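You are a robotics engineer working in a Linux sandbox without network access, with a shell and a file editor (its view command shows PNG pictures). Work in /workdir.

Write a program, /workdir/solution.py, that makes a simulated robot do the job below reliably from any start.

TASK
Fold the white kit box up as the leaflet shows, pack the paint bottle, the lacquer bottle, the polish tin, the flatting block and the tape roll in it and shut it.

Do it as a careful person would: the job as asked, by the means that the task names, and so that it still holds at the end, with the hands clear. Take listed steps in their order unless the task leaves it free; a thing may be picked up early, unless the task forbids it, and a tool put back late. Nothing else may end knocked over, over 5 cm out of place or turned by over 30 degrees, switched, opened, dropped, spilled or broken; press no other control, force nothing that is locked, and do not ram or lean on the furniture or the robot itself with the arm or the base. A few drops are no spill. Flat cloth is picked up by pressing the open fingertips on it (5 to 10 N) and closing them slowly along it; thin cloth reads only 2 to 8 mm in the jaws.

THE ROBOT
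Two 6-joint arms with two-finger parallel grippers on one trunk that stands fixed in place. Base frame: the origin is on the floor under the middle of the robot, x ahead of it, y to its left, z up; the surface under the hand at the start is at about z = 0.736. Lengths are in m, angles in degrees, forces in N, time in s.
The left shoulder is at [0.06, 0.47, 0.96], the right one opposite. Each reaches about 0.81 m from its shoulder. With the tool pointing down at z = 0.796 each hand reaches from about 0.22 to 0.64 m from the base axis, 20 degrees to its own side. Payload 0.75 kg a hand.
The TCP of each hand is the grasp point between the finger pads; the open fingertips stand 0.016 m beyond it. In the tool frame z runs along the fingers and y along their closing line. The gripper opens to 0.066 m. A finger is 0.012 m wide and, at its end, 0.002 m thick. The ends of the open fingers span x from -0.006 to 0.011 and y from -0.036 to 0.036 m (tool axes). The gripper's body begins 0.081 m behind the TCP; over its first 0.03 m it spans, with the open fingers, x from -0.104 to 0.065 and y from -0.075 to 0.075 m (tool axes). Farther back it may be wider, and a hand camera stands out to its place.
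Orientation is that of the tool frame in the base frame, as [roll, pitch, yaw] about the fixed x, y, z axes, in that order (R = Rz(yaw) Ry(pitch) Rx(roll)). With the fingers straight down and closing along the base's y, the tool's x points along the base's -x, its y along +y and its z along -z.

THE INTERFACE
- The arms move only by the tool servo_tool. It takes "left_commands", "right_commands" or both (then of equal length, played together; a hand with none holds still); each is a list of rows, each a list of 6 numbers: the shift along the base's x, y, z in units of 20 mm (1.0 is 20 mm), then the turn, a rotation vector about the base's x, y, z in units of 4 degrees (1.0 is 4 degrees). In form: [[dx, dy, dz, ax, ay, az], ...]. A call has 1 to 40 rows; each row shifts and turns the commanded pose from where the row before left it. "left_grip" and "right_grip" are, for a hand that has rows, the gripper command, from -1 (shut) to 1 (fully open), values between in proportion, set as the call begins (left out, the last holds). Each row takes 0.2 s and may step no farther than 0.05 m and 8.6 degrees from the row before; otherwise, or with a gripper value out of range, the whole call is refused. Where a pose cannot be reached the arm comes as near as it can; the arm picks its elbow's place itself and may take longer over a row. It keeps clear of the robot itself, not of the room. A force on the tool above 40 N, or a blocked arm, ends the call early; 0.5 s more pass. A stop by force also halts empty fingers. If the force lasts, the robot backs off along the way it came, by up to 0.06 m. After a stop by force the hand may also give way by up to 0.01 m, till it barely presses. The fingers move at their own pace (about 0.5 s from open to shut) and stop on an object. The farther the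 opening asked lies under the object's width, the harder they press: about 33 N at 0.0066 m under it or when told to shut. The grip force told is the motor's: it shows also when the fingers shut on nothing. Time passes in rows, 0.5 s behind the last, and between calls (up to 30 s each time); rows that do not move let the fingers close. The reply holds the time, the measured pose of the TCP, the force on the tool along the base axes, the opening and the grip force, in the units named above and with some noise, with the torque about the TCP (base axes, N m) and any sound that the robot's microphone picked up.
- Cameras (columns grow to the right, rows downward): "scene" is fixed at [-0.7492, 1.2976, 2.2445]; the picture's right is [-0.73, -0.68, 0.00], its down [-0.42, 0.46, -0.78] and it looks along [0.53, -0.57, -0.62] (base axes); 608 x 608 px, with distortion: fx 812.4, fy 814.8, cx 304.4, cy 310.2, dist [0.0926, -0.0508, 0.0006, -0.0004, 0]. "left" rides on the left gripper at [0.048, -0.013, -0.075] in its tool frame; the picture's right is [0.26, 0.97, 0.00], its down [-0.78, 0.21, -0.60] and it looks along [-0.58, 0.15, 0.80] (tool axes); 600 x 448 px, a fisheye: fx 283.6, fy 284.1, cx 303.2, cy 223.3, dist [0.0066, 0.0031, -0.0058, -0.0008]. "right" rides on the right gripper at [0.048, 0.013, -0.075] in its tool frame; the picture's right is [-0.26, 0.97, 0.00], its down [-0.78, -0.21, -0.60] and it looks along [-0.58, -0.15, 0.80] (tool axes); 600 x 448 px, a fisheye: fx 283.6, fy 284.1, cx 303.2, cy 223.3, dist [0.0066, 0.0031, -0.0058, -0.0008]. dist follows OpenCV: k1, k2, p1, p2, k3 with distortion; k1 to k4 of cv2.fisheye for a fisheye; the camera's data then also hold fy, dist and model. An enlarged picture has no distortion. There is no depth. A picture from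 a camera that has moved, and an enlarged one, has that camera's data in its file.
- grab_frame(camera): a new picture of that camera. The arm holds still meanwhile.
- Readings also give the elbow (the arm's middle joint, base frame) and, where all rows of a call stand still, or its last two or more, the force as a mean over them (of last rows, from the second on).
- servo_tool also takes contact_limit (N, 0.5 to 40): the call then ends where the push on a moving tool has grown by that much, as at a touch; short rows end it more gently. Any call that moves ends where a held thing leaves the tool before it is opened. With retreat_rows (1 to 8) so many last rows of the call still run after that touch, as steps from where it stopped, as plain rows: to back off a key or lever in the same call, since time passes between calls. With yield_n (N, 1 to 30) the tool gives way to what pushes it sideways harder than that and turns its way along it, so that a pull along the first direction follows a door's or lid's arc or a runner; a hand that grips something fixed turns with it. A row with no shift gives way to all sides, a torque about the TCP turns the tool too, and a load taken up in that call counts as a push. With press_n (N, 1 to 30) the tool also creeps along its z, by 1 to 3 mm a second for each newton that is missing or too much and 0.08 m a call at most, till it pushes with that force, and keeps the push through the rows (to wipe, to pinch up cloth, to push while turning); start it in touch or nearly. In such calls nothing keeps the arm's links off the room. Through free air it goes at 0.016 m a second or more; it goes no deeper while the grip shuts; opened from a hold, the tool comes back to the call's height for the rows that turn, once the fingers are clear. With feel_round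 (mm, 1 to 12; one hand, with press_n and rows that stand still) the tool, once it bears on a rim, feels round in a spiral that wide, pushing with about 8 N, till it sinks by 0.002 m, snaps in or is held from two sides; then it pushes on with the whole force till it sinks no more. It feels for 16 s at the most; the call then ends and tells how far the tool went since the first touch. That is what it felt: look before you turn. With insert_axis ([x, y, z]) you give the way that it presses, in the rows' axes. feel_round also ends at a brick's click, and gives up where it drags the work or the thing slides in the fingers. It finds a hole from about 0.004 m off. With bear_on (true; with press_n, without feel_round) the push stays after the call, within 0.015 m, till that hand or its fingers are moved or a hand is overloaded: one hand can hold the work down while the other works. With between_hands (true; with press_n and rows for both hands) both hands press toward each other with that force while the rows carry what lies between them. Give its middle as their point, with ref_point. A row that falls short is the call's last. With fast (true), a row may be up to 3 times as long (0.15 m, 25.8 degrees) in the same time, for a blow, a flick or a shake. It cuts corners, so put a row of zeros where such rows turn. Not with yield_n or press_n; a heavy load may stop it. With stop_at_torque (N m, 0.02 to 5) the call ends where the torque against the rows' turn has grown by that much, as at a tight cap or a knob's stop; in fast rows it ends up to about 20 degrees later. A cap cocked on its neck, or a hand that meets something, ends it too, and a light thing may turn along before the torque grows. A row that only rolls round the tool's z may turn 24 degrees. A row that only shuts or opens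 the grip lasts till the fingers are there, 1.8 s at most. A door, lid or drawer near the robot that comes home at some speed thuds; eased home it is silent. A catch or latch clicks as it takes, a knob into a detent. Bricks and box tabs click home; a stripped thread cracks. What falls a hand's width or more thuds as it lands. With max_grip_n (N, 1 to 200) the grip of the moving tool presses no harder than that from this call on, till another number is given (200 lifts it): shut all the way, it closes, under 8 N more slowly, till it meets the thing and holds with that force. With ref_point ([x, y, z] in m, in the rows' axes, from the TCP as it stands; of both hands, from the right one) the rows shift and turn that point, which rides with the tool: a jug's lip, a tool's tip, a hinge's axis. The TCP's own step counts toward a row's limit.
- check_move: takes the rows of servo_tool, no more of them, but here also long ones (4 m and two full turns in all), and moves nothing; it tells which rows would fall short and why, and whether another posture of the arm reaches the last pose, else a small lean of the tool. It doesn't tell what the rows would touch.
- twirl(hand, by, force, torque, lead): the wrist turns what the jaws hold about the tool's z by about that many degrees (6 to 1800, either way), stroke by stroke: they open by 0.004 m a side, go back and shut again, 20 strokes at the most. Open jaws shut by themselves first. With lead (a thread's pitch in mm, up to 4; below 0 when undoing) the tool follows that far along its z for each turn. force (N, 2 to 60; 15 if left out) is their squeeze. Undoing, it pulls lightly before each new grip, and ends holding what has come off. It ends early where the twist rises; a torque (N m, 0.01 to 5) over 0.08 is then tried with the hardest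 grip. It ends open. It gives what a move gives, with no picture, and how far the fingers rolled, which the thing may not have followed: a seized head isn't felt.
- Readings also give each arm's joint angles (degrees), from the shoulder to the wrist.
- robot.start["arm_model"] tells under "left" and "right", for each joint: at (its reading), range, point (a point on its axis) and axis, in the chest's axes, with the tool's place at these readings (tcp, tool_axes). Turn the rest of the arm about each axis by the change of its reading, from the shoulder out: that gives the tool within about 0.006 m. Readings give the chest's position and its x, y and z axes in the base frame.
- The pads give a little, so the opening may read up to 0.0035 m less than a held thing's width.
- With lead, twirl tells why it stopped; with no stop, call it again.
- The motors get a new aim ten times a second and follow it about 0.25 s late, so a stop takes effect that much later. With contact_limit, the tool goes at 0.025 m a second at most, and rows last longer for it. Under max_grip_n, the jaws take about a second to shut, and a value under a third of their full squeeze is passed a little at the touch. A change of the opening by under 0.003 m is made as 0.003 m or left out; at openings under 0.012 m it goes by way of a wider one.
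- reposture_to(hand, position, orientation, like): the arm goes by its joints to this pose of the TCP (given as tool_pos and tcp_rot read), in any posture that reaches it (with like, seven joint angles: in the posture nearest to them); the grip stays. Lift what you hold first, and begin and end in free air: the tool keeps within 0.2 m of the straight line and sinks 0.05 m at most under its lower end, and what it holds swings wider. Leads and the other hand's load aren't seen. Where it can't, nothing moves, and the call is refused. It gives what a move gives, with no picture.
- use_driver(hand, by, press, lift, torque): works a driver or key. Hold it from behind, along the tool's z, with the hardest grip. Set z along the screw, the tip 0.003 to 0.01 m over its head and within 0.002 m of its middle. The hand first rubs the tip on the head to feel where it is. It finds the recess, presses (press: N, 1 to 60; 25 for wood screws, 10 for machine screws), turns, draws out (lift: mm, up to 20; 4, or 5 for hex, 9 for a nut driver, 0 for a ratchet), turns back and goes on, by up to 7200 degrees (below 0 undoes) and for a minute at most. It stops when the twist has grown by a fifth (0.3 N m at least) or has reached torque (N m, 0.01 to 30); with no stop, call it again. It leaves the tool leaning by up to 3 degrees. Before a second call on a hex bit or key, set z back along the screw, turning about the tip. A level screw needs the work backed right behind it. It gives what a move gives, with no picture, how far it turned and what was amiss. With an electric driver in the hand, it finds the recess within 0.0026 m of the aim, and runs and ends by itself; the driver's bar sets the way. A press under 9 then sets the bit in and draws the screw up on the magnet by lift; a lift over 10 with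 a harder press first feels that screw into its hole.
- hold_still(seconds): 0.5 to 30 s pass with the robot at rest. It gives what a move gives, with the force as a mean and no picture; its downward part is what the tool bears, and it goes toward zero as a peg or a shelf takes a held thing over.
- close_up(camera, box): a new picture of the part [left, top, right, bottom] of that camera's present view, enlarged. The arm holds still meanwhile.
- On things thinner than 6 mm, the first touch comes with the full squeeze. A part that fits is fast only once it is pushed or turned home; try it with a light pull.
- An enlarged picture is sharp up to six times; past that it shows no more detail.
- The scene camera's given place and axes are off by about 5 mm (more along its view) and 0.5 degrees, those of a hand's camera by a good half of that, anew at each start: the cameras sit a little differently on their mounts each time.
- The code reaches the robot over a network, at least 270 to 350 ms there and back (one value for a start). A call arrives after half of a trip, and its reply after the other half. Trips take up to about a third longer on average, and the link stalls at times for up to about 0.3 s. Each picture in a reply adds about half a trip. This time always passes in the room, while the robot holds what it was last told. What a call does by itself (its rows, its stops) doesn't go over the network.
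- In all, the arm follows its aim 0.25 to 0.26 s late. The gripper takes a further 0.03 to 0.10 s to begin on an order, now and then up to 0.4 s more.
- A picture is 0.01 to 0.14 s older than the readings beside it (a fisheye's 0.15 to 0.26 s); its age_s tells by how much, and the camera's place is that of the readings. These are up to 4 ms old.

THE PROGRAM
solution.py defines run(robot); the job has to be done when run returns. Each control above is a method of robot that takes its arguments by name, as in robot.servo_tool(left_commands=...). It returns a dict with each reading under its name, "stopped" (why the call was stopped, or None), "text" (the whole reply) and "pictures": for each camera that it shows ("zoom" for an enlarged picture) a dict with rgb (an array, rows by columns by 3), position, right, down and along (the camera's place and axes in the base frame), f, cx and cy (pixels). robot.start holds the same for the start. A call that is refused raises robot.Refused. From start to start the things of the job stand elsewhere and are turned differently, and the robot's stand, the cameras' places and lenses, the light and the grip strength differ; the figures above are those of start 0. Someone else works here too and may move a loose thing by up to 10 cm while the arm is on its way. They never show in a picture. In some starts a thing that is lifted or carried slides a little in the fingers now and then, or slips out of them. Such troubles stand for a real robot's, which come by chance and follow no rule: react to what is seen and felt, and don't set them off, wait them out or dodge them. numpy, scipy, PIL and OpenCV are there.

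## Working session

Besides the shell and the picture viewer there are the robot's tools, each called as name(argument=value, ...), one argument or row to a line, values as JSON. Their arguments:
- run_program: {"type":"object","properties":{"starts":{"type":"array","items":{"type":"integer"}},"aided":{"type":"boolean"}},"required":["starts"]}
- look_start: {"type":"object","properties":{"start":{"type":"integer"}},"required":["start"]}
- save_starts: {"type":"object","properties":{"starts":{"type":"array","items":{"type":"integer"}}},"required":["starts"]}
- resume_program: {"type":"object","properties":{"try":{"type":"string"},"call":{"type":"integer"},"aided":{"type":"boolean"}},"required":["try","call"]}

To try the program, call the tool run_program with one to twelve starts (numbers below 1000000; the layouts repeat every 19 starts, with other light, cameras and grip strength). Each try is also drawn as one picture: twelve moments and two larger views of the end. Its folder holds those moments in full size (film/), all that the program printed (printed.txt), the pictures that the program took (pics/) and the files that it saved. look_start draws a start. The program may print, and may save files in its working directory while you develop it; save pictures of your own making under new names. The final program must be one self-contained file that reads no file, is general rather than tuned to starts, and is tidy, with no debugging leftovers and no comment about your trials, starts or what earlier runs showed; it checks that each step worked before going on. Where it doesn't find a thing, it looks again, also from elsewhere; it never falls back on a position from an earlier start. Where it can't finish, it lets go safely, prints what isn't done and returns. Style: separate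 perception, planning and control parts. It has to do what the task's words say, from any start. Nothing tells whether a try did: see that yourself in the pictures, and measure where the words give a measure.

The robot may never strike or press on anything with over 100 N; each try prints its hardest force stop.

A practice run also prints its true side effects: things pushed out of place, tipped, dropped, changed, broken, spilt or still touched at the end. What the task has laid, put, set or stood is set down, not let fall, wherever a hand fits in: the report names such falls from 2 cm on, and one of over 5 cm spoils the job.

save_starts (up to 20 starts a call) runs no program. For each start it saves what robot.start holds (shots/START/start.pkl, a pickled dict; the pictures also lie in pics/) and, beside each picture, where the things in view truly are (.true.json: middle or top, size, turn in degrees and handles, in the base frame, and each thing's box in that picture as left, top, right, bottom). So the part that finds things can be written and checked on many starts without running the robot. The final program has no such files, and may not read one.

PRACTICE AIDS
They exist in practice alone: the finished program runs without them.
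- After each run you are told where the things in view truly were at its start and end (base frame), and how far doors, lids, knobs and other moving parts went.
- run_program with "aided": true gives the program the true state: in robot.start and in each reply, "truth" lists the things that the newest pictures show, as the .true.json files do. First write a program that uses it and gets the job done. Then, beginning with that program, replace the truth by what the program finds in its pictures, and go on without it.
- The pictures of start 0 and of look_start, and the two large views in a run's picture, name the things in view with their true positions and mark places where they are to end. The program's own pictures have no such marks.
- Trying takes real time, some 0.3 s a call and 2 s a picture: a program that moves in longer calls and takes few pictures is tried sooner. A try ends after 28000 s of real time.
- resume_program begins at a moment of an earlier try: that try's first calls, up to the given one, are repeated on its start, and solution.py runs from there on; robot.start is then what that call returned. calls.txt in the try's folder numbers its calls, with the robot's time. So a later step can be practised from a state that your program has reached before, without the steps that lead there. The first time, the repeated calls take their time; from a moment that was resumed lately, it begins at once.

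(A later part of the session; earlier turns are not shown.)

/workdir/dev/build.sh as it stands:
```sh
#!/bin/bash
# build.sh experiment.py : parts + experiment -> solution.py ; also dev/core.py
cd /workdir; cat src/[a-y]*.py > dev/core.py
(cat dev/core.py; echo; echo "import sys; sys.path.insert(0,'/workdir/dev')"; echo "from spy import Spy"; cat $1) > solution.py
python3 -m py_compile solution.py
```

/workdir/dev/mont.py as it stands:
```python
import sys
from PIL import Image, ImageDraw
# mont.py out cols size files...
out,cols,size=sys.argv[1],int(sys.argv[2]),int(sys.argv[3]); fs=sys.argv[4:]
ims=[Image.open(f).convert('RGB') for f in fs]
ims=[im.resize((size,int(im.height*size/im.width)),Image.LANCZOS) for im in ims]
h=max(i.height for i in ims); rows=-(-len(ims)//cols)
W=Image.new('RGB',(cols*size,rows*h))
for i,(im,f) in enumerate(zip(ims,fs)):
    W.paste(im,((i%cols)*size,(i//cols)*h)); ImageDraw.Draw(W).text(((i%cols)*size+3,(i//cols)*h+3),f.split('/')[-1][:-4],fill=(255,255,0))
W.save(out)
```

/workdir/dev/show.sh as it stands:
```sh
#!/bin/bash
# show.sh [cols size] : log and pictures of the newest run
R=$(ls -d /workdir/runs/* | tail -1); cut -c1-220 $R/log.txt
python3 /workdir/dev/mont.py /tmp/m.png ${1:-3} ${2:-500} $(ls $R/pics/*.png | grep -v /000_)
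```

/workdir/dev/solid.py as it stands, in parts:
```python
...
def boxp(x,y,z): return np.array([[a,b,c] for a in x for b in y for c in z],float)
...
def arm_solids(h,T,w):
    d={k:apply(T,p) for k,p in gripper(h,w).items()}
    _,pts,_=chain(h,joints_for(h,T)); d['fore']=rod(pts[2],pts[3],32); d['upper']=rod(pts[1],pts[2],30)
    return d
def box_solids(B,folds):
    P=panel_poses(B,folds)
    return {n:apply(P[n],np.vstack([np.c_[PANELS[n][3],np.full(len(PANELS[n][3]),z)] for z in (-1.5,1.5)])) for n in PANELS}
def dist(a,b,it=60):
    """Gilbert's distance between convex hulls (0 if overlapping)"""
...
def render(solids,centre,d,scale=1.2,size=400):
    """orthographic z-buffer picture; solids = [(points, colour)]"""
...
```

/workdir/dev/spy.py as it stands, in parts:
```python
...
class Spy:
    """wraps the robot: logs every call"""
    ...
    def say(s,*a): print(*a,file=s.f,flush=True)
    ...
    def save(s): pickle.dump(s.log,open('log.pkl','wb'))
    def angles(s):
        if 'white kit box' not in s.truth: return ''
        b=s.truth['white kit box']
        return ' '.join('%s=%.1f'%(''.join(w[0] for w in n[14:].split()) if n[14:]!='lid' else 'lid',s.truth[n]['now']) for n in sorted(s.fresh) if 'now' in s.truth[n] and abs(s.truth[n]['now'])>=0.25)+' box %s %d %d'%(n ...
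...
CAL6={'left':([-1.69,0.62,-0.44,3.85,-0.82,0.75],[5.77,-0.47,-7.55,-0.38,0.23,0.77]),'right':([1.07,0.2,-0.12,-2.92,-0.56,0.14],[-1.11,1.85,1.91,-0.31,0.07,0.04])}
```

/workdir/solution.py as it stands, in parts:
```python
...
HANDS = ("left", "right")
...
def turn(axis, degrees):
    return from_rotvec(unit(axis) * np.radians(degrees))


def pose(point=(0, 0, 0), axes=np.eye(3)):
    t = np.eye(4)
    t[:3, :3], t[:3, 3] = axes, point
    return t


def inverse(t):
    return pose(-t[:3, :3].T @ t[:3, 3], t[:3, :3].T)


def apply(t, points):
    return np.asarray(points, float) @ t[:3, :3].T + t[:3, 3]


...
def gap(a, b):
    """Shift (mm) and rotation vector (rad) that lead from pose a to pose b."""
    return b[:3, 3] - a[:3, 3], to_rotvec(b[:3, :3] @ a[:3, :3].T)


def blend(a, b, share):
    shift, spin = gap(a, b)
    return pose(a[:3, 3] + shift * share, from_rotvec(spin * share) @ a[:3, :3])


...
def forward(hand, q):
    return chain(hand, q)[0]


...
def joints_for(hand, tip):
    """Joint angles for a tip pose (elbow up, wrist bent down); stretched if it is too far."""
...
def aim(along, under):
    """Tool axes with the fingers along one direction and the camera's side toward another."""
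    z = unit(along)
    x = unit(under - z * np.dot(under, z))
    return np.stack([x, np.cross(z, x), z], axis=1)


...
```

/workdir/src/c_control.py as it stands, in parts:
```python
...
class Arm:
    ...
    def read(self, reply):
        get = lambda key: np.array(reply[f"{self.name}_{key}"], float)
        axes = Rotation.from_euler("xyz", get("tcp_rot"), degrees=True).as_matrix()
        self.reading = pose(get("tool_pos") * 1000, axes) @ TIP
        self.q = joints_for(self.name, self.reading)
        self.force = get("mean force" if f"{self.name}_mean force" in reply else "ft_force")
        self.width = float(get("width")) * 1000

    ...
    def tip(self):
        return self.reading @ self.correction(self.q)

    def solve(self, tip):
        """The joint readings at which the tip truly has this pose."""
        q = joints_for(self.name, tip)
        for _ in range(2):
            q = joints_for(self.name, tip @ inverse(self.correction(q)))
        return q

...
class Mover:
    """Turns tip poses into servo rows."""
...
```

View /tmp/m.png

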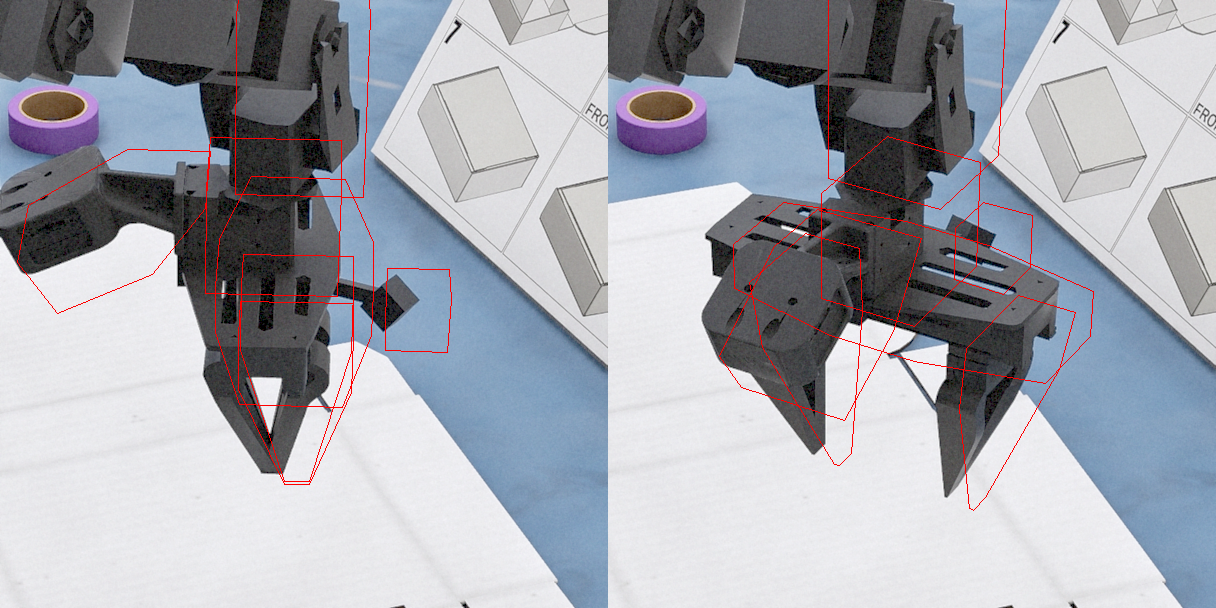

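```bash
cd /workdir && cat exp/e2.py | sed -n 1,58p | cut -c1-170 | head -45
python3 - <<'EOF'
import re
p='/workdir/src/c_control.py'; s=open(p).read()
s+='''
    def swing(self, hand, tip):
        """Tip poses that lead to this one with all joints turning evenly."""
        a, b = joints_for(hand, self.arms[hand].goal), joints_for(hand, tip)
        count = int(np.degrees(np.abs(b - a).max()) / 25) + 1
        return [forward(hand, a + (b - a) * k / count) for k in range(1, count)] + [tip]
'''
open(p,'w').write(s)
EOF
cat > exp/head6.py <<'EOF'
from spy import CAL6
import pickle,os,glob
np.set_printoptions(precision=1,suppress=True,linewidth=200)
L,R='left','right'
sin=lambda a: np.sin(np.radians(a)); cos=lambda a: np.cos(np.radians(a))
KEEP=('command','lead','planned','goal','push','loaded')
class Ex:
    def __init__(s,robot):
        s.d=d=Spy(robot); s.m=m=Mover(d); s.folds={}; s.states=[]; s.n0=0
        s.scene=pickle.load(open('/workdir/shots/6/start.pkl','rb'))['pictures']['scene']
        for h in HANDS:
            o=np.radians(CAL6[h][0]); o[5]*=2
            m.arms[h].correction=lambda q,h=h,o=o: inverse(forward(h,q))@forward(h,q+o)
            m.arms[h].goal=m.arms[h].tip
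        if RESUME:
            st=[x for x in pickle.load(open(glob.glob('/workdir/runs/%03d_*/states.pkl'%RESUME[0])[0],'rb')) if x['n']<=RESUME[1]][-1]
            for h in HANDS:
                for k in KEEP: setattr(m.arms[h],k,st[h][k])
                m.arms[h].width=st[h]['width']
            s.folds=st['folds']; s.n0=RESUME[1]; s.B=st['B']
        else: s.setbox()
    def setbox(s):
        if DRY: return
        b=s.d.truth['white kit box']; yaw=b['yaw']
        s.B=pose(np.r_[np.array(b['centre'][:2])*1e3,741.8],turn(Z,yaw))
    def W(s,p,R,off=(0,0,0)): return s.B@pose(p,R)@pose(-np.array(off))
    def go(s,tag,ways=None,grips=None,**k):
        o=''
        if DRY: s.m.tag=tag; s.m.e=s
        try: s.m.move(ways,grips,**k)
        except Stopped: o='STOP'
        for h in sorted(set(ways or {})|set(grips or {})):
            a=s.m.arms[h]; o+=' %s %s e%s F%s w%.0f'%(h[0],apply(inverse(s.B),a.tip[:3,3]).round().astype(int),(s.B[:3,:3].T@gap(a.goal,a.tip)[0]).round().astype(int),a.force.round().astype(int),a.width)
        s.d.say(s.d.n+s.n0,tag,' '.join(o.split()),'|',s.d.angles())
        s.states.append(dict(n=s.d.n+s.n0,B=s.B,folds=dict(s.folds),**{h:{k:pickle.loads(pickle.dumps(getattr(s.m.arms[h],k))) for k in KEEP+('width',)} for h in HANDS}))
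        return 'STOP' not in o
    def now(s,n): return 99 if DRY else s.d.truth['white kit box '+n]['now']
    def zoom(s,p,half=130):
        s.d.zoom(apply(s.B,p),half,s.scene)
        if DRY: DRY(s,p)
    def grab(s,h): s.d.grab_frame(camera=h)
    def above(s,h,z):
        g=s.m.arms[h].goal.copy(); g[2,3]=s.B[2,3]+z; return g
    def over(s,h,T,z=75,w=None,tag='over'):
        s.m.arms[h].loaded=False
        U=T.copy(); U[2,3]=s.B[2,3]+z; a=s.above(h,z); g=s.m.arms[h].goal; s.m.arms[h].goal=a; way=s.m.swing(h,U); s.m.arms[h].goal=g
        if w is None: s.go(tag,{h:[a]+way+[T]})
        else: s.m.move({h:a}); s.go(tag,{h:way+[T]},{h:w})
    def hold(s,h,p,Rm,F=16,z=75):
        H=lambda z: s.W(np.array(p)+Z*z,Rm)
        s.over(h,H(8),z,0); s.m.arms[h].loaded=True
        s.go('press',{h:[H(3),(H(3),-Z*F)]},speed=40)
DRY=None; RESUME=None
def run(robot):
    if DRY: Ex.B=pose((390,-50,741.8))
    e=Ex(robot)
    try: main(e)
    finally: e.d.save(); pickle.dump(e.states,open('states.pkl','wb'))
EOF
cat > dev/dry.py <<'EOF'
"""kinematic dry run of solution.py: reach and collision check; pictures at each zoom -> /tmp/d.png"""
import sys,os,pickle,json,numpy as np
sys.path.insert(0,'/workdir/dev')
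from solid import *
S=6
class Fake:
    class Refused(Exception): pass
    def __init__(s):
        s.start=pickle.load(open(f'/workdir/shots/{S}/start.pkl','rb'))
        s.start['truth']=json.load(open(f'/workdir/shots/{S}/pics/000_scene.true.json'))['things']
        s.r=dict(s.start); s.r['text']=''; s.r['stopped']=None
    def __getattr__(s,n): return lambda **k: s.r
os.makedirs('/tmp/dry',exist_ok=True); os.chdir('/tmp/dry')
g={}; exec(open('/workdir/solution.py').read(),g)
def move(self,ways=None,grips=None,**k):
    ways={h:[p[0] if isinstance(p,tuple) else p for p in (w if isinstance(w,list) else [w])] for h,w in (ways or {}).items()}
    for h,w in (grips or {}).items(): self.arms[h].width=w
    bad={}; e=getattr(self,'e',None)
    def note(k,v):
        bad[k]=min(bad.get(k,1e9),round(float(v)))
    for i in range(max(map(len,ways.values()),default=0)):
        n=int(max(np.linalg.norm(gap(self.arms[h].goal,w[i])[0]) for h,w in ways.items() if i<len(w))/25)+1
        for t in np.arange(1,n+1)/n:
            T={h:blend(a.goal,ways[h][i],t) if i<len(ways.get(h,[])) else a.goal for h,a in self.arms.items()}
            so={h:arm_solids(h,T[h],self.arms[h].width) for h in HANDS}
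            for h in ways:
                d=np.degrees(joints_for(h,T[h]))
                if d[1]>66: note(h[0]+' -q2',-d[1])
                if d[2]<15: note(h[0]+' q3',d[2])
                if d[4]<18: note(h[0]+' q5',d[4])
                if d[4]>120: note(h[0]+' -q5',-d[4])
                if abs(d[5])>168: note(h[0]+' -q6',-abs(d[5]))
                for a,p in so[h].items():
                    if a in('upper',): continue
                    v=dist(p,boxp((-200,170),(-700,700),(700,830)))
                    if v<15: note(h[0]+' '+a+'/slab',v)
                    if a[0]!='f' or a=='fore':
                        if p[:,2].min()<755: note(h[0]+' '+a+'/table',p[:,2].min()-740)
                        for b,q in (box_solids(e.B,e.folds).items() if e else ()):
                            v=dist(p,q)
                            if v<10: note(h[0]+' '+a+'/'+b,v)
            for a,p in so['left'].items():
                for b,q in so['right'].items():
                    v=dist(p,q)
                    if v<18: note('l %s/r %s'%(a,b),v)
        for h in ways:
            a=self.arms[h]; a.goal=T[h]; a.q=a.solve(T[h]); a.reading=forward(h,a.q); a.force=np.degrees(a.q)[[1,3,4,5]]
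    if bad: print('!!',getattr(self,'tag',''),bad)
pics=[]
def shot(e,p):
    so=[(q,(235,235,235)) for q in box_solids(e.B,e.folds).values()]
    for h,c in (('left',(60,150,60)),('right',(60,60,180))): so+=[(q,c) for q in arm_solids(h,e.m.arms[h].goal,e.m.arms[h].width).values()]
    pics.append(render(so,apply(e.B,p)+Z*40,[-1,0.15,-0.45],0.8,360))
g['Mover'].move=move; g['DRY']=shot if 'p' in sys.argv else (lambda e,p:0)
g['run'](Fake())
if 'v' in sys.argv: print('\n'.join(l.split('|')[0] for l in open('log.txt').read().split('\n')))
if pics:
    pics+=[pics[0]*0]*(-len(pics)%4); cv2.imwrite('/tmp/d.png',np.vstack([np.hstack(pics[i:i+4]) for i in range(0,len(pics),4)]))
EOF
cat > exp/lib.py <<'EOF'
def lift(e,h,name,hinge,out,r,lean,fr=11,top=60,w=60,roll=10,over=135,hold=12):
    """hinge: point on the crease; out: direction to the free edge; lean: tilt of the fingers along the crease"""
    W=e.W; A=e.m.arms[h]; hinge=np.array(hinge,float); lean=np.array(lean,float)
    RR=turn(np.cross(Z,out),roll)@aim(lean-Z,-lean); s=np.sign(RR[:,1]@out)
    P=lambda d,z: W(hinge+out*d+Z*z,RR,(6,s*w/2,0)); F=lambda d,z: e.B[:3,:3]@(out*d+Z*z)
    for k in range(4):
        e.setbox()
        e.over(h,P(r+11,6),75 if k==0 else 40,w); A.loaded=True
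        e.go('in',{h:[P(r+7,-1.5),(P(r+7,-1.5),-Z*3),(P(r,-1.5),F(-fr,-5)),(P(r,-1.5),F(-fr-2,-5))]},speed=30)
        def arc(a):
            f=fr*(1-a/150); t=min(3,0.2*a)
            return P(r*cos(a),r*sin(a)-1.5),F(-f*cos(a)-t*sin(a),-f*sin(a)+t*cos(a)+2)
        e.go('arc',{h:[arc(a) for a in (8,16,24,32,45,60) if a<=top]},speed=30)
        e.go('off',{h:P(r+12,r*0.6)})
        if e.now(name)>8: break
    else: raise RuntimeError(name)
    e.setbox()
    q=r-12
    e.go('fold',{h:[P(r+8,4),P(q,6)]+[(P(q*cos(a),q*sin(a)),F(-3*sin(a),3*cos(a))) for a in (30,60,90,110,over)]},speed=60)
    e.d.hold_still(seconds=hold); e.zoom(hinge,150)
    e.go('free',{h:[P(0,q),P(q*0.7,q),P(q*0.7,75)]},speed=60)
    A.loaded=False
EOF
cat exp/head6.py exp/lib.py - > exp/e11.py <<'EOF'
def main(e):
    W=e.W; A=e.m.arms
    e.zoom([0,-20,0],170)
    RL=aim([0.1,-0.85,-1],Y); RR=aim([0,0.6,-1],-Y)
    e.hold(R,[0,-115,0],RR,8); e.hold(L,[0,10,0],RL,8)
    e.B=pose((412,-50,741.8))
    e.go('drag',{L:(W([0,10,3],RL),-Z*8),R:(W([0,-115,3],RR),-Z*8)},speed=40); e.setbox()
    e.go('press',{L:(A[L].tip,-Z*16)})
    lift(e,R,'right side',[96.5,-15,0],X,51,Y*0.75); e.folds['side+']=83
    lift(e,R,'left side',[-96.5,-15,0],-X,51,Y*0.75); e.folds['side-']=83
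    e.setbox(); e.zoom([0,-60,0],150)
    RE=aim([0.1,0.3,-1],-Y)
    for s in (1,-1):
        P=lambda a,z=32,r=42: W([s*(100-r*sin(a)),-83-r*cos(a),z],RE)
        e.over(R,P(-35),75,0); A[R].loaded=True
        for a in (0,30,60,90,110,125): e.go('ear%d'%a,{R:P(a)},speed=60)
        e.d.hold_still(seconds=12); e.zoom([0,-60,0],150)
        e.go('free',{R:[P(90),P(50),P(50,75)]})
        e.folds['front ear'+'+-'[s<0]]=83
    e.zoom([0,-60,0],150)
EOF
dev/build.sh exp/e11.py; time python3 dev/dry.py p
```

```text
from spy import CAL6
import pickle,os
np.set_printoptions(precision=1,suppress=True,linewidth=200)
class Ex:
    def __init__(s,robot):
        s.d=d=Spy(robot); s.m=m=Mover(d)
        s.scene=pickle.load(open('/workdir/shots/6/start.pkl','rb'))['pictures']['scene']
        for h in HANDS:
            o=np.radians(CAL6[h][0]); o[5]*=2
            m.arms[h].correction=lambda q,h=h,o=o: inverse(forward(h,q))@forward(h,q+o)
            m.arms[h].goal=m.arms[h].tip
        s.setbox()
    def setbox(s):
        b=s.d.truth['white kit box']; s.B=pose(np.r_[np.array(b['centre'][:2])*1e3,741.8],turn(Z,b['yaw']))
    def W(s,p,R,off=(0,0,0)): return s.B@pose(p,R)@pose(-np.array(off))
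    def go(s,tag,ways=None,grips=None,**k):
        s.m.move(ways,grips,**k); o=''
        for h in set(ways or {})|set(grips or {}):
            a=s.m.arms[h]; o+=' %s %s e%s F%s w%.0f'%(h[0],apply(inverse(s.B),a.tip[:3,3]),s.B[:3,:3].T@gap(a.goal,a.tip)[0],a.force.round(),a.width)
        s.d.say(s.d.n,tag,o,'|',s.d.angles())
    def zoom(s,p,half=130): s.d.zoom(apply(s.B,p),half,s.scene)
    def grab(s,h): s.d.grab_frame(camera=h)
def run(robot):
    e=Ex(robot)
    try: main(e)
    finally: e.d.save()
def main(e):
    W=e.W; L,R='left','right'; A=e.m.arms
    e.zoom([0,-20,0],200)
    RL=aim([0,-0.3,-1],Y)
    RR=aim([0,0.85,-1],-Y)
    R2=aim([0,0.3,-1],-Y)
    D=lambda u,z:{L:W([u,180,z],RL),R:W([u,-60,z],R2)}
    e.go('up',D(0,80),{L:0,R:0})
    e.go('d',D(0,10))
    A[L].loaded=A[R].loaded=True
    for z in (3,-3): e.go('d',D(0,z),speed=50)
    for u in (20,): e.go('drag',D(u,-3),speed=50)
    A[L].loaded=A[R].loaded=False
    e.go('up',D(20,40),speed=50)
    e.setbox()
    def P(u,z,v=-10): return {L:W([-u-2,v,z],RL,(6,0,0)),R:W([u+2,v,z],RR,(6,0,0))}
    def seq(l): return {h:[p[h] for p in l] for h in HANDS}
    e.go('up',P(160,50),{L:0,R:0})
    e.go('d',P(156,10))
!! over {'r -q2': -67}
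!! in {'r -q2': -67}
!! fold {'r -q2': -66}
!! over {'l mount/r f+': 0, 'l f+/r f+': 12, 'l rail/r f+': 1, 'l rail/r f-': 0, 'l mount/r rail': 2, 'l f-/r f+': 10, 'l body/r f+': 12, 'l f+/r f-': 4, 'l body/r f-': 9, 'l mount/r f-': 0, 'l f-/r f-': 7, 'r q5': 13}
!! in {'r q5': 16}
!! arc {'r q5': 15}
!! off {'r q5': 13}
!! fold {'r q5': 14, 'l mount/r mount': 7}
!! free {'r q5': 16}
!! free {'r q5': 16}
!! over {'l mount/r f-': 13, 'l mount/r f+': 15}
!! ear90 {'l mount/r mount': 14}
!! ear110 {'l mount/r mount': 15}
!! free {'l mount/r mount': 14}
!! ear90 {'l mount/r mount': 12}
!! ear110 {'l mount/r mount': 9}
!! ear125 {'l mount/r mount': 15}
!! free {'l mount/r mount': 11}
real	0m2.744s
user	0m2.618s
sys	0m0.101s
```

View /tmp/d.png

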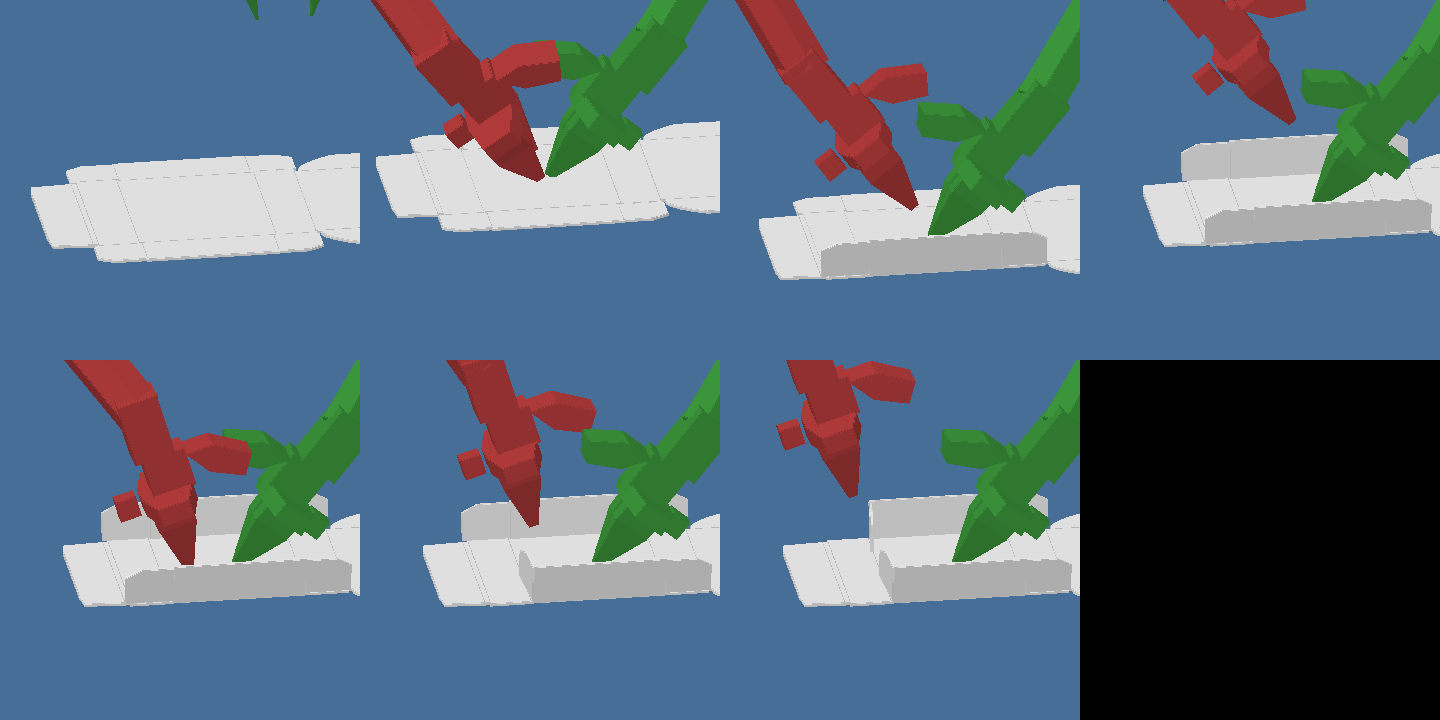

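```bash
cd /workdir && cat >> exp/lib.py <<'EOF'
def park(e,h,u=0):
    s=1 if h==L else -1
    e.over(h,e.W([u,s*150,100],aim([0.1,-s*0.3,-1],s*Y)),100,tag='park')
def ear(e,h,s,t,lean):
    RE=aim(lean,t*Y); A=e.m.arms
    P=lambda a,z=32,r=42: e.W([s*(100-r*sin(a)),t*(83+r*cos(a)),z],RE)
    e.setbox(); e.over(h,P(-35),75,0); A[h].loaded=True
    for a in (0,30,60,90,110,125): e.go('ear%d'%a,{h:P(a)},speed=60)
    e.d.hold_still(seconds=12); e.zoom([0,t*60,0],150)
    e.go('free',{h:[P(90),P(50),P(50,75)]})
    e.folds[('front','back')[t>0]+' ear'+'+-'[s<0]]=83
EOF
cat exp/head6.py exp/lib.py - > exp/e11.py <<'EOF'
def main(e):
    W=e.W; A=e.m.arms
    e.zoom([0,-20,0],170)
    RL=aim([0.2,-0.6,-1],Y); RR=aim([0,0.6,-1],-Y)
    e.hold(R,[0,-125,0],RR,8); e.hold(L,[-40,-5,0],RL,8)
    e.B=pose((410,-50,741.8))
    e.go('drag',{L:(W([-40,-5,3],RL),-Z*8),R:(W([0,-125,3],RR),-Z*8)},speed=40); e.setbox()
    e.go('press',{L:(A[L].tip,-Z*16),R:W([0,-150,30],RR)})
    park(e,R,120)
    lift(e,R,'right side',[96.5,-20,0],X,51,Y*0.75); e.folds['side+']=83
    park(e,R,100); park(e,R,-120); e.hold(L,[30,-5,0],aim([0.1,-0.7,-1],Y),z=30)
    lift(e,R,'left side',[-96.5,-20,0],-X,51,Y*0.45); e.folds['side-']=83
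    park(e,R,-100); e.hold(L,[0,45,0],aim([0.1,-0.6,-1],Y),z=30)
    e.zoom([0,-60,0],150)
    for s in (-1,1): ear(e,R,s,-1,[0.1,0.3,-1])
    e.zoom([0,-60,0],150)
EOF
dev/build.sh exp/e11.py; time python3 dev/dry.py
```

```text
!! over {'r q5': 10}
!! in {'r q5': 10}
!! arc {'r q5': 11}
!! off {'r q5': 14}
!! fold {'r q5': 10, 'l mount/r f-': 0, 'l mount/r rail': 0}
!! free {'l mount/r f-': 1, 'l mount/r rail': 0}
!! ear110 {'l mount/r mount': 11}
!! ear125 {'l mount/r mount': 14}
!! free {'l mount/r mount': 13}
!! ear110 {'l mount/r mount': 15}
!! free {'l mount/r mount': 17}
real	0m2.187s
user	0m2.176s
sys	0m0.084s
```

```bash
cd /workdir && sed -i "s/e.hold(L,\[30,-5,0\],aim(\[0.1,-0.7,-1\],Y),z=30)/e.hold(L,[45,-5,0],aim([0.15,-0.7,-1],Y-X),z=30)/; s/-X,51,Y\*0.45/-X,51,Y*0.22/; s/e.hold(L,\[0,45,0\]/e.hold(L,[0,58,0]/" exp/e11.py && dev/build.sh exp/e11.py; python3 dev/dry.py
```

```text
!! press {'l rail/side+': 8, 'l rail/back ear+': 9}
!! fold {'l rail/r f-': 0, 'l rail/r rail': 6}
!! free {'l rail/r f-': 1, 'l rail/r rail': 13}
!! ear125 {'l mount/r mount': 16}
```

```bash
cd /workdir && sed -i "s/^    q=r-12$/    q=r-12; hinge-=unit(lean)*35/" exp/lib.py && sed -i "s/\[45,-5,0\]/[40,-5,0]/" exp/e11.py && python3 - <<'EOF'
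s=open('/workdir/exp/e11.py').read(); open('/workdir/exp/e11.py','w').write(s[s.index('def main(e)'):])
EOF
cat > dev/build.sh <<'EOF'
#!/bin/bash
# build.sh experiment.py : parts + head6 + lib + experiment -> solution.py ; also dev/core.py
cd /workdir; cat src/[a-y]*.py > dev/core.py
(cat dev/core.py; echo; echo "import sys; sys.path.insert(0,'/workdir/dev')"; echo "from spy import Spy"; cat exp/head6.py exp/lib.py $1) > solution.py
python3 -m py_compile solution.py
EOF
dev/build.sh exp/e11.py; python3 dev/dry.py
```

```text
!! ear125 {'l mount/r mount': 16}
```

run_program(
  starts=[6],
  aided=true,
)

```text
start 6: the program crashed; ended at 114 s after 44 calls; force stops 0; side effects: kit box is still touched; picture: runs/028_start6/film.png
truly, at the start (base frame, m): white kit box middle [0.39, -0.05, 0.742], turned 0.0 degrees; paint bottle middle [0.35, -0.336, 0.751], turned -85.0 degrees; white kit box inside top [0.39, -0.049, 0.743], turned 0.0 degrees; lacquer bottle middle [0.384, -0.455, 0.751], turned -91.0 degrees; polish tin middle [0.49, -0.34, 0.75], turned 131.0 degrees; flatting block middle [0.283, 0.336, 0.75], turned -37.0 degrees; tape roll middle [0.444, 0.369, 0.749], turned 100.0 degrees; white kit box back wall middle [0.39, 0.062, 0.742], turned to -0.0 degrees (shut 90.0, open 0.0); white kit box left back ear middle [0.268, 0.062, 0.742], turned to 0.0 degrees (shut 90.0, open 0.0); white kit box lid middle [0.39, 0.169, 0.742], turned to 0.0 degrees (shut 90.0, open 0.0); white kit box left lid wing middle [0.279, 0.172, 0.742], turned to 0.0 degrees (shut 90.0, open 0.0); white kit box left side middle [0.268, -0.05, 0.742], turned to 0.0 degrees (shut 90.0, open 0.0); white kit box right back ear middle [0.512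, 0.061, 0.742], turned to 0.0 degrees (shut 90.0, open 0.0); white kit box right lid wing middle [0.502, 0.172, 0.742], turned to 0.0 degrees (shut 90.0, open 0.0); white kit box left front ear middle [0.268, -0.163, 0.742], turned to -0.0 degrees (shut 90.0, open 0.0); white kit box right side middle [0.512, -0.05, 0.742], turned to 0.0 degrees (shut 90.0, open 0.0)
truly, at the end (base frame, m): white kit box middle [0.417, -0.043, 0.742], turned 2.0 degrees; paint bottle middle [0.35, -0.336, 0.751], turned -85.0 degrees; white kit box inside top [0.417, -0.042, 0.743], turned 2.0 degrees; lacquer bottle middle [0.384, -0.455, 0.751], turned -91.0 degrees; polish tin middle [0.49, -0.34, 0.75], turned 131.0 degrees; flatting block middle [0.283, 0.336, 0.75], turned -37.0 degrees; tape roll middle [0.444, 0.369, 0.749], turned 100.0 degrees; white kit box left side middle [0.295, -0.048, 0.744], turned to 3.9 degrees (shut 90.0, open 0.0); white kit box right side middle [0.519, -0.039, 0.767], turned to 77.2 degrees (shut 90.0, open 0.0); white kit box left front ear middle [0.3, -0.161, 0.744], turned to 0.0 degrees (shut 90.0, open 0.0); white kit box back wall middle [0.413, 0.069, 0.742], turned to 0.0 degrees (shut 90.0, open 0.0); white kit box front wall middle [0.422, -0.156, 0.742], turned to 0.1 degrees (shut 90.0, open 0.0); white kit box right back ear middle [0.515, 0.072, 0.767], turned to 0.0 degrees (shut 90.0, open 0.0); white kit box right front ear middle [0.524, -0.152, 0.767], turned to 0.0 degrees (shut 90.0, open 0.0); white kit box left back ear middle [0.291, 0.063, 0.744], turned to 0.0 degrees (shut 90.0, open 0.0); white kit box wall top middle [0.423, -0.184, 0.742], turned to 0.2 degrees (shut 90.0, open 0.0)
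truly, parts that move: white kit box back wall turns from 90 (shut) to 0 (open) degrees: -0 at the start, -0 to -0 on the way, 0 at the end; white kit box left back ear turns from 90 (shut) to 0 (open) degrees: 0 at the start, 0 to 0 on the way, 0 at the end; white kit box lid turns from 90 (shut) to 0 (open) degrees: 0 at the start, 0 to 0 on the way, 0 at the end; white kit box left lid wing turns from 90 (shut) to 0 (open) degrees: 0 at the start, 0 to 0 on the way, 0 at the end; white kit box left side turns from 90 (shut) to 0 (open) degrees: 0 at the start, 0 to 3.9 on the way, 3.9 at the end; white kit box right back ear turns from 90 (shut) to 0 (open) degrees: 0 at the start, 0 to 0 on the way, 0 at the end; white kit box right lid wing turns from 90 (shut) to 0 (open) degrees: 0 at the start, 0 to 0 on the way, 0 at the end; white kit box left front ear turns from 90 (shut) to 0 (open) degrees: -0 at the start, -0 to -0 on the way, 0 at the end
Traceback (most recent call last):
  File "solution.py", line 454, in run
    try: main(e)
         ~~~~^^^
  File "solution.py", line 500, in main
    lift(e,R,'left side',[-96.5,-20,0],-X,51,Y*0.22); e.folds['side-']=83
    ~~~~^^^^^^^^^^^^^^^^^^^^^^^^^^^^^^^^^^^^^^^^^^^^
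  File "solution.py", line 471, in lift
    else: raise RuntimeError(name)
          ^^^^^^^^^^^^^^^^^^^^^^^^
RuntimeError: left side
```

```bash
cd /workdir; dev/show.sh 4 450
```

```text
3 over r [ 0 -125 6] e[ 0 0 -2] F[-8 -5 6] w0 |  box [390, -50, 742] 0 0
4 press r [ 1 -124 5] e[1 1 2] F[ 3 1 15] w0 |  box [391, -50, 742] 0 0
6 over l [-39 -6 11] e[ 1 -1 3] F[-4 6 4] w0 |  box [391, -49, 742] 0 0
7 press l [-40 -4 4] e[0 1 1] F[ 2 -2 12] w0 |  box [391, -49, 742] 0 0
8 drag l [-48 -7 4] e[-8 -2 1] F[-13 15 16] w0 r [ -4 -124 4] e[-4 1 1] F[-17 -9 20] w0 |  box [402, -50, 742] 1 0
9 press l [-40 -7 4] e[0 0 0] F[ 8 -9 19] w0 r [ 0 -150 30] e[0 0 0] F[10 6 -7] w0 |  box [403, -51, 742] 1 0
10 park r [ 122 -150 100] e[2 0 0] F[-14 -7 0] w0 |  box [403, -51, 742] 1 0
12 over r [128 -15 16] e[-1 1 1] F[-20 -12 6] w60 |  box [403, -51, 742] 1 0
13 in r [117 -15 8] e[-2 0 1] F[32 7 7] w62 |  box [403, -51, 742] 1 0
14 arc r [ 81 -11 43] e[-13 4 -9] F[19 10 -7] w60 | rs=11.5 box [402, -51, 742] 1 0
15 off r [130 -15 41] e[-1 0 2] F[-21 -10 4] w60 | rs=11.5 box [402, -51, 742] 1 0
16 fold r [ 41 -51 41] e[1 0 5] F[16 6 -3] w60 | rs=130.3 box [401, -51, 742] 1 0
19 free r [ 96 -50 83] e[ 1 1 -1] F[-2 0 -7] w60 | rs=77.5 box [401, -51, 742] 1 0
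20 park r [ 101 -148 103] e[1 2 3] F[15 8 -3] w60 | rs=77.5 box [401, -51, 742] 1 0
21 park r [-118 -150 103] e[2 0 3] F[ 9 7 -3] w60 | rs=77.5 box [401, -51, 742] 1 0
23 over l [40 -6 8] e[ 0 -1 0] F[-6 6 6] w0 | rs=77.5 box [400, -49, 742] 1 0
24 press l [40 -6 3] e[ 0 -1 0] F[ 8 -8 19] w0 | rs=77.5 box [400, -49, 742] 1 0
26 over r [-131 -15 12] e[-2 -1 0] F[2 0 6] w60 | rs=77.5 box [400, -49, 742] 1 0
27 in r [-111 -15 8] e[ 7 -1 3] F[-14 -7 3] w61 | ls=0.8 rs=77.4 box [406, -48, 742] 1 0
28 arc r [-84 -15 51] e[ 9 -1 2] F[-2 -1 -9] w60 | rs=77.4 box [406, -47, 742] 1 0
29 off r [-129 -12 39] e[1 2 2] F[ 6 12 -6] w60 | rs=77.4 box [406, -47, 742] 1 0
31 over r [-131 -16 11] e[-2 -2 -2] F[0 0 5] w60 | rs=77.4 box [406, -47, 742] 1 0
32 in r [-113 -17 7] e[ 6 -3 2] F[-15 -6 3] w61 | rs=77.3 box [410, -46, 742] 2 0
33 arc r [-84 -16 51] e[ 9 -2 2] F[-2 -2 -7] w60 | rs=77.3 box [410, -46, 742] 2 0
34 off r [-129 -14 39] e[2 0 2] F[ 6 12 -5] w60 | rs=77.3 box [410, -46, 742] 2 0
36 over r [-130 -15 11] e[-1 0 -1] F[2 3 4] w60 | rs=77.3 box [410, -46, 742] 2 0
37 in r [-112 -15 9] e[6 0 4] F[-13 -5 2] w62 | ls=1.6 rs=77.2 box [415, -44, 742] 2 0
38 arc r [-84 -17 51] e[ 9 -3 1] F[-2 0 -9] w60 | rs=77.2 box [415, -44, 742] 2 0
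39 off r [-129 -14 40] e[1 0 3] F[ 8 11 -5] w60 | rs=77.2 box [415, -44, 742] 2 0
41 over r [-131 -16 10] e[-1 -2 -2] F[0 2 6] w60 | rs=77.2 box [415, -44, 742] 2 0
42 in r [-114 -15 8] e[ 4 -1 3] F[-18 -10 3] w62 | ls=1.1 rs=77.2 box [417, -44, 742] 2 0
43 arc r [-84 -17 50] e[ 9 -3 1] F[-2 -1 -8] w60 | ls=3.9 rs=77.2 box [417, -43, 742] 2 0
44 off r [-129 -13 38] e[1 1 1] F[ 8 12 -5] w60 | ls=3.9 rs=77.2 box [417, -43, 742] 2 0
```

View /tmp/m.png

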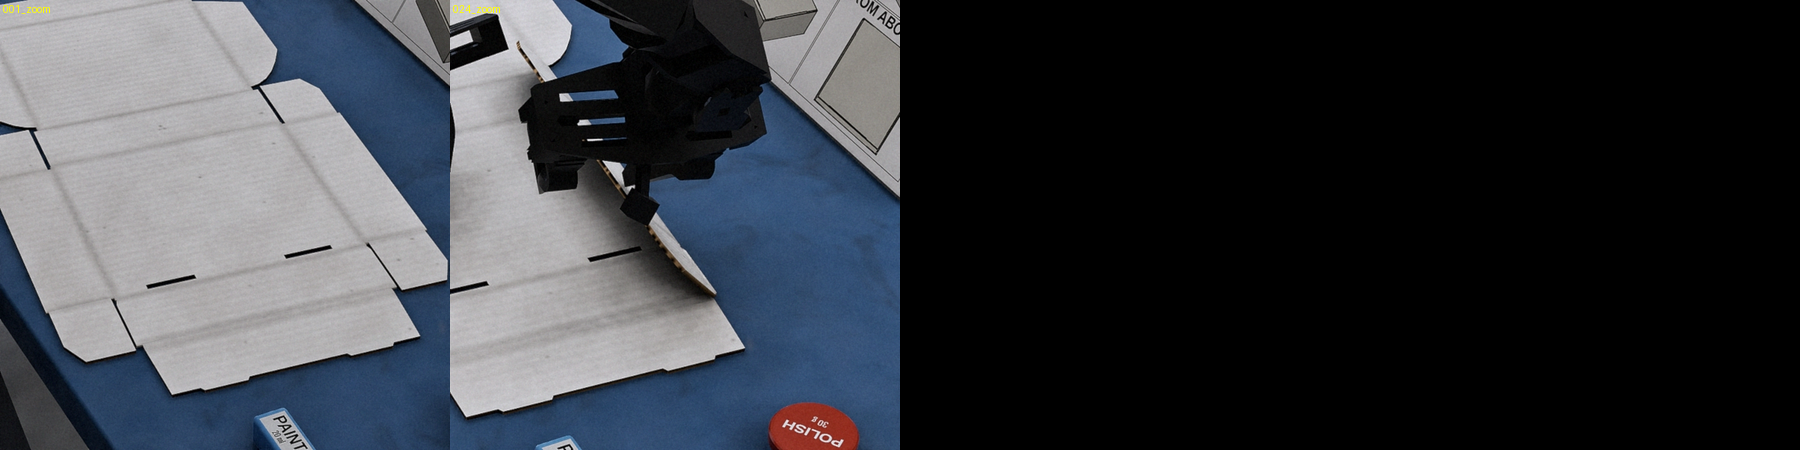

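```bash
cd /workdir && cat > exp/e12.py <<'EOF'
RESUME=(28,24)
def main(e):
    W=e.W; A=e.m.arms[R]; h=R
    e.zoom([-60,-20,0],150)
    hinge=np.array([-96.5,-12,0]); out=-X; r=51; w=60
    e.go('press',{L:(e.m.arms[L].goal,-Z*20)})
    for lean,roll,fr,od,top in ((0.22,10,8,6,11),(0.22,10,8,0,11),(0.02,10,8,6,11),(0.02,2,8,6,11),(0.22,2,8,6,11),(0.1,5,4,3,11),(0.1,5,12,10,11),(0.1,5,8,12,50)):
        e.d.say('TRY',lean,roll,fr,od)
        lean=Y*lean
        RR=turn(np.cross(Z,out),roll)@aim(lean-Z,-lean); s=np.sign(RR[:,1]@out)
        P=lambda d,z: W(hinge+out*d+Z*z,RR,(6,s*w/2,0)); F=lambda d,z: e.B[:3,:3]@(out*d+Z*z)
        e.setbox()
        e.over(h,P(r+11,6),40,w); A.loaded=True
        e.go('in',{h:[P(r+7,-1.5),(P(r+7,-1.5),-Z*3),(P(r,-1.5),F(-fr,-5))]},speed=30)
        def arc(a):
            t=min(3,0.2*a)
            return P(r*cos(a)-od*(a/top)**0.5,r*sin(a)-1.5),F(-fr*cos(a)-t*sin(a),-fr*sin(a)+t*cos(a)+2)
        for a in (4,8,11,20,30,40,50):
            if a<=top: e.go('a%d'%a,{h:arc(a)},speed=30)
        e.go('off',{h:P(r+12,r*0.6)})
EOF
dev/build.sh exp/e12.py
```

```text
(no output)
```

resume_program(
  try="028_start6",
  call=24,
  aided=true,
)

```text
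start 6: the program ran to its end; ended at 163 s after 62 calls; force stops 0; side effects: kit box is still touched; picture: runs/029_start6/film.png
truly, at the start (base frame, m): white kit box middle [0.39, -0.05, 0.742], turned 0.0 degrees; paint bottle middle [0.35, -0.336, 0.751], turned -85.0 degrees; white kit box inside top [0.39, -0.049, 0.743], turned 0.0 degrees; lacquer bottle middle [0.384, -0.455, 0.751], turned -91.0 degrees; polish tin middle [0.49, -0.34, 0.75], turned 131.0 degrees; flatting block middle [0.283, 0.336, 0.75], turned -37.0 degrees; tape roll middle [0.444, 0.369, 0.749], turned 100.0 degrees; white kit box back wall middle [0.39, 0.062, 0.742], turned to -0.0 degrees (shut 90.0, open 0.0); white kit box left back ear middle [0.268, 0.062, 0.742], turned to 0.0 degrees (shut 90.0, open 0.0); white kit box lid middle [0.39, 0.169, 0.742], turned to 0.0 degrees (shut 90.0, open 0.0); white kit box left lid wing middle [0.279, 0.172, 0.742], turned to 0.0 degrees (shut 90.0, open 0.0); white kit box left side middle [0.268, -0.05, 0.742], turned to 0.0 degrees (shut 90.0, open 0.0); white kit box right back ear middle [0.512, 0.061, 0.742], turned to 0.0 degrees (shut 90.0, open 0.0); white kit box right lid wing middle [0.502, 0.172, 0.742], turned to 0.0 degrees (shut 90.0, open 0.0); white kit box left front ear middle [0.268, -0.163, 0.742], turned to -0.0 degrees (shut 90.0, open 0.0); white kit box right side middle [0.512, -0.05, 0.742], turned to 0.0 degrees (shut 90.0, open 0.0)
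truly, at the end (base frame, m): white kit box middle [0.413, -0.039, 0.742], turned -3.0 degrees; paint bottle middle [0.35, -0.336, 0.751], turned -85.0 degrees; white kit box inside top [0.413, -0.037, 0.743], turned -3.0 degrees; lacquer bottle middle [0.384, -0.455, 0.751], turned -91.0 degrees; polish tin middle [0.49, -0.34, 0.75], turned 131.0 degrees; flatting block middle [0.283, 0.336, 0.75], turned -37.0 degrees; tape roll middle [0.444, 0.369, 0.749], turned 100.0 degrees; white kit box left side middle [0.293, -0.032, 0.752], turned to 23.2 degrees (shut 90.0, open 0.0); white kit box right side middle [0.515, -0.045, 0.767], turned to 77.3 degrees (shut 90.0, open 0.0); white kit box left front ear middle [0.286, -0.145, 0.752], turned to 0.0 degrees (shut 90.0, open 0.0); white kit box back wall middle [0.419, 0.073, 0.742], turned to 0.0 degrees (shut 90.0, open 0.0); white kit box left back ear middle [0.299, 0.079, 0.752], turned to 0.0 degrees (shut 90.0, open 0.0); white kit box front wall middle [0.406, -0.151, 0.742], turned to 0.0 degrees (shut 90.0, open 0.0); white kit box right back ear middle [0.521, 0.067, 0.767], turned to 0.0 degrees (shut 90.0, open 0.0); white kit box right front ear middle [0.508, -0.157, 0.767], turned to 0.0 degrees (shut 90.0, open 0.0); white kit box wall top middle [0.405, -0.18, 0.742], turned to 0.2 degrees (shut 90.0, open 0.0)
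truly, parts that move: white kit box back wall turns from 90 (shut) to 0 (open) degrees: -0 at the start, -0 to -0 on the way, 0 at the end; white kit box left back ear turns from 90 (shut) to 0 (open) degrees: 0 at the start, 0 to 0 on the way, 0 at the end; white kit box lid turns from 90 (shut) to 0 (open) degrees: 0 at the start, 0 to 0 on the way, 0 at the end; white kit box left lid wing turns from 90 (shut) to 0 (open) degrees: 0 at the start, 0 to 0 on the way, 0 at the end; white kit box left side turns from 90 (shut) to 0 (open) degrees: 0 at the start, 0 to 52.8 on the way, 23.2 at the end; white kit box right back ear turns from 90 (shut) to 0 (open) degrees: 0 at the start, 0 to 0 on the way, 0 at the end; white kit box right lid wing turns from 90 (shut) to 0 (open) degrees: 0 at the start, 0 to 0 on the way, 0 at the end; white kit box left front ear turns from 90 (shut) to 0 (open) degrees: -0 at the start, -0 to -0 on the way, 0 at the end
```

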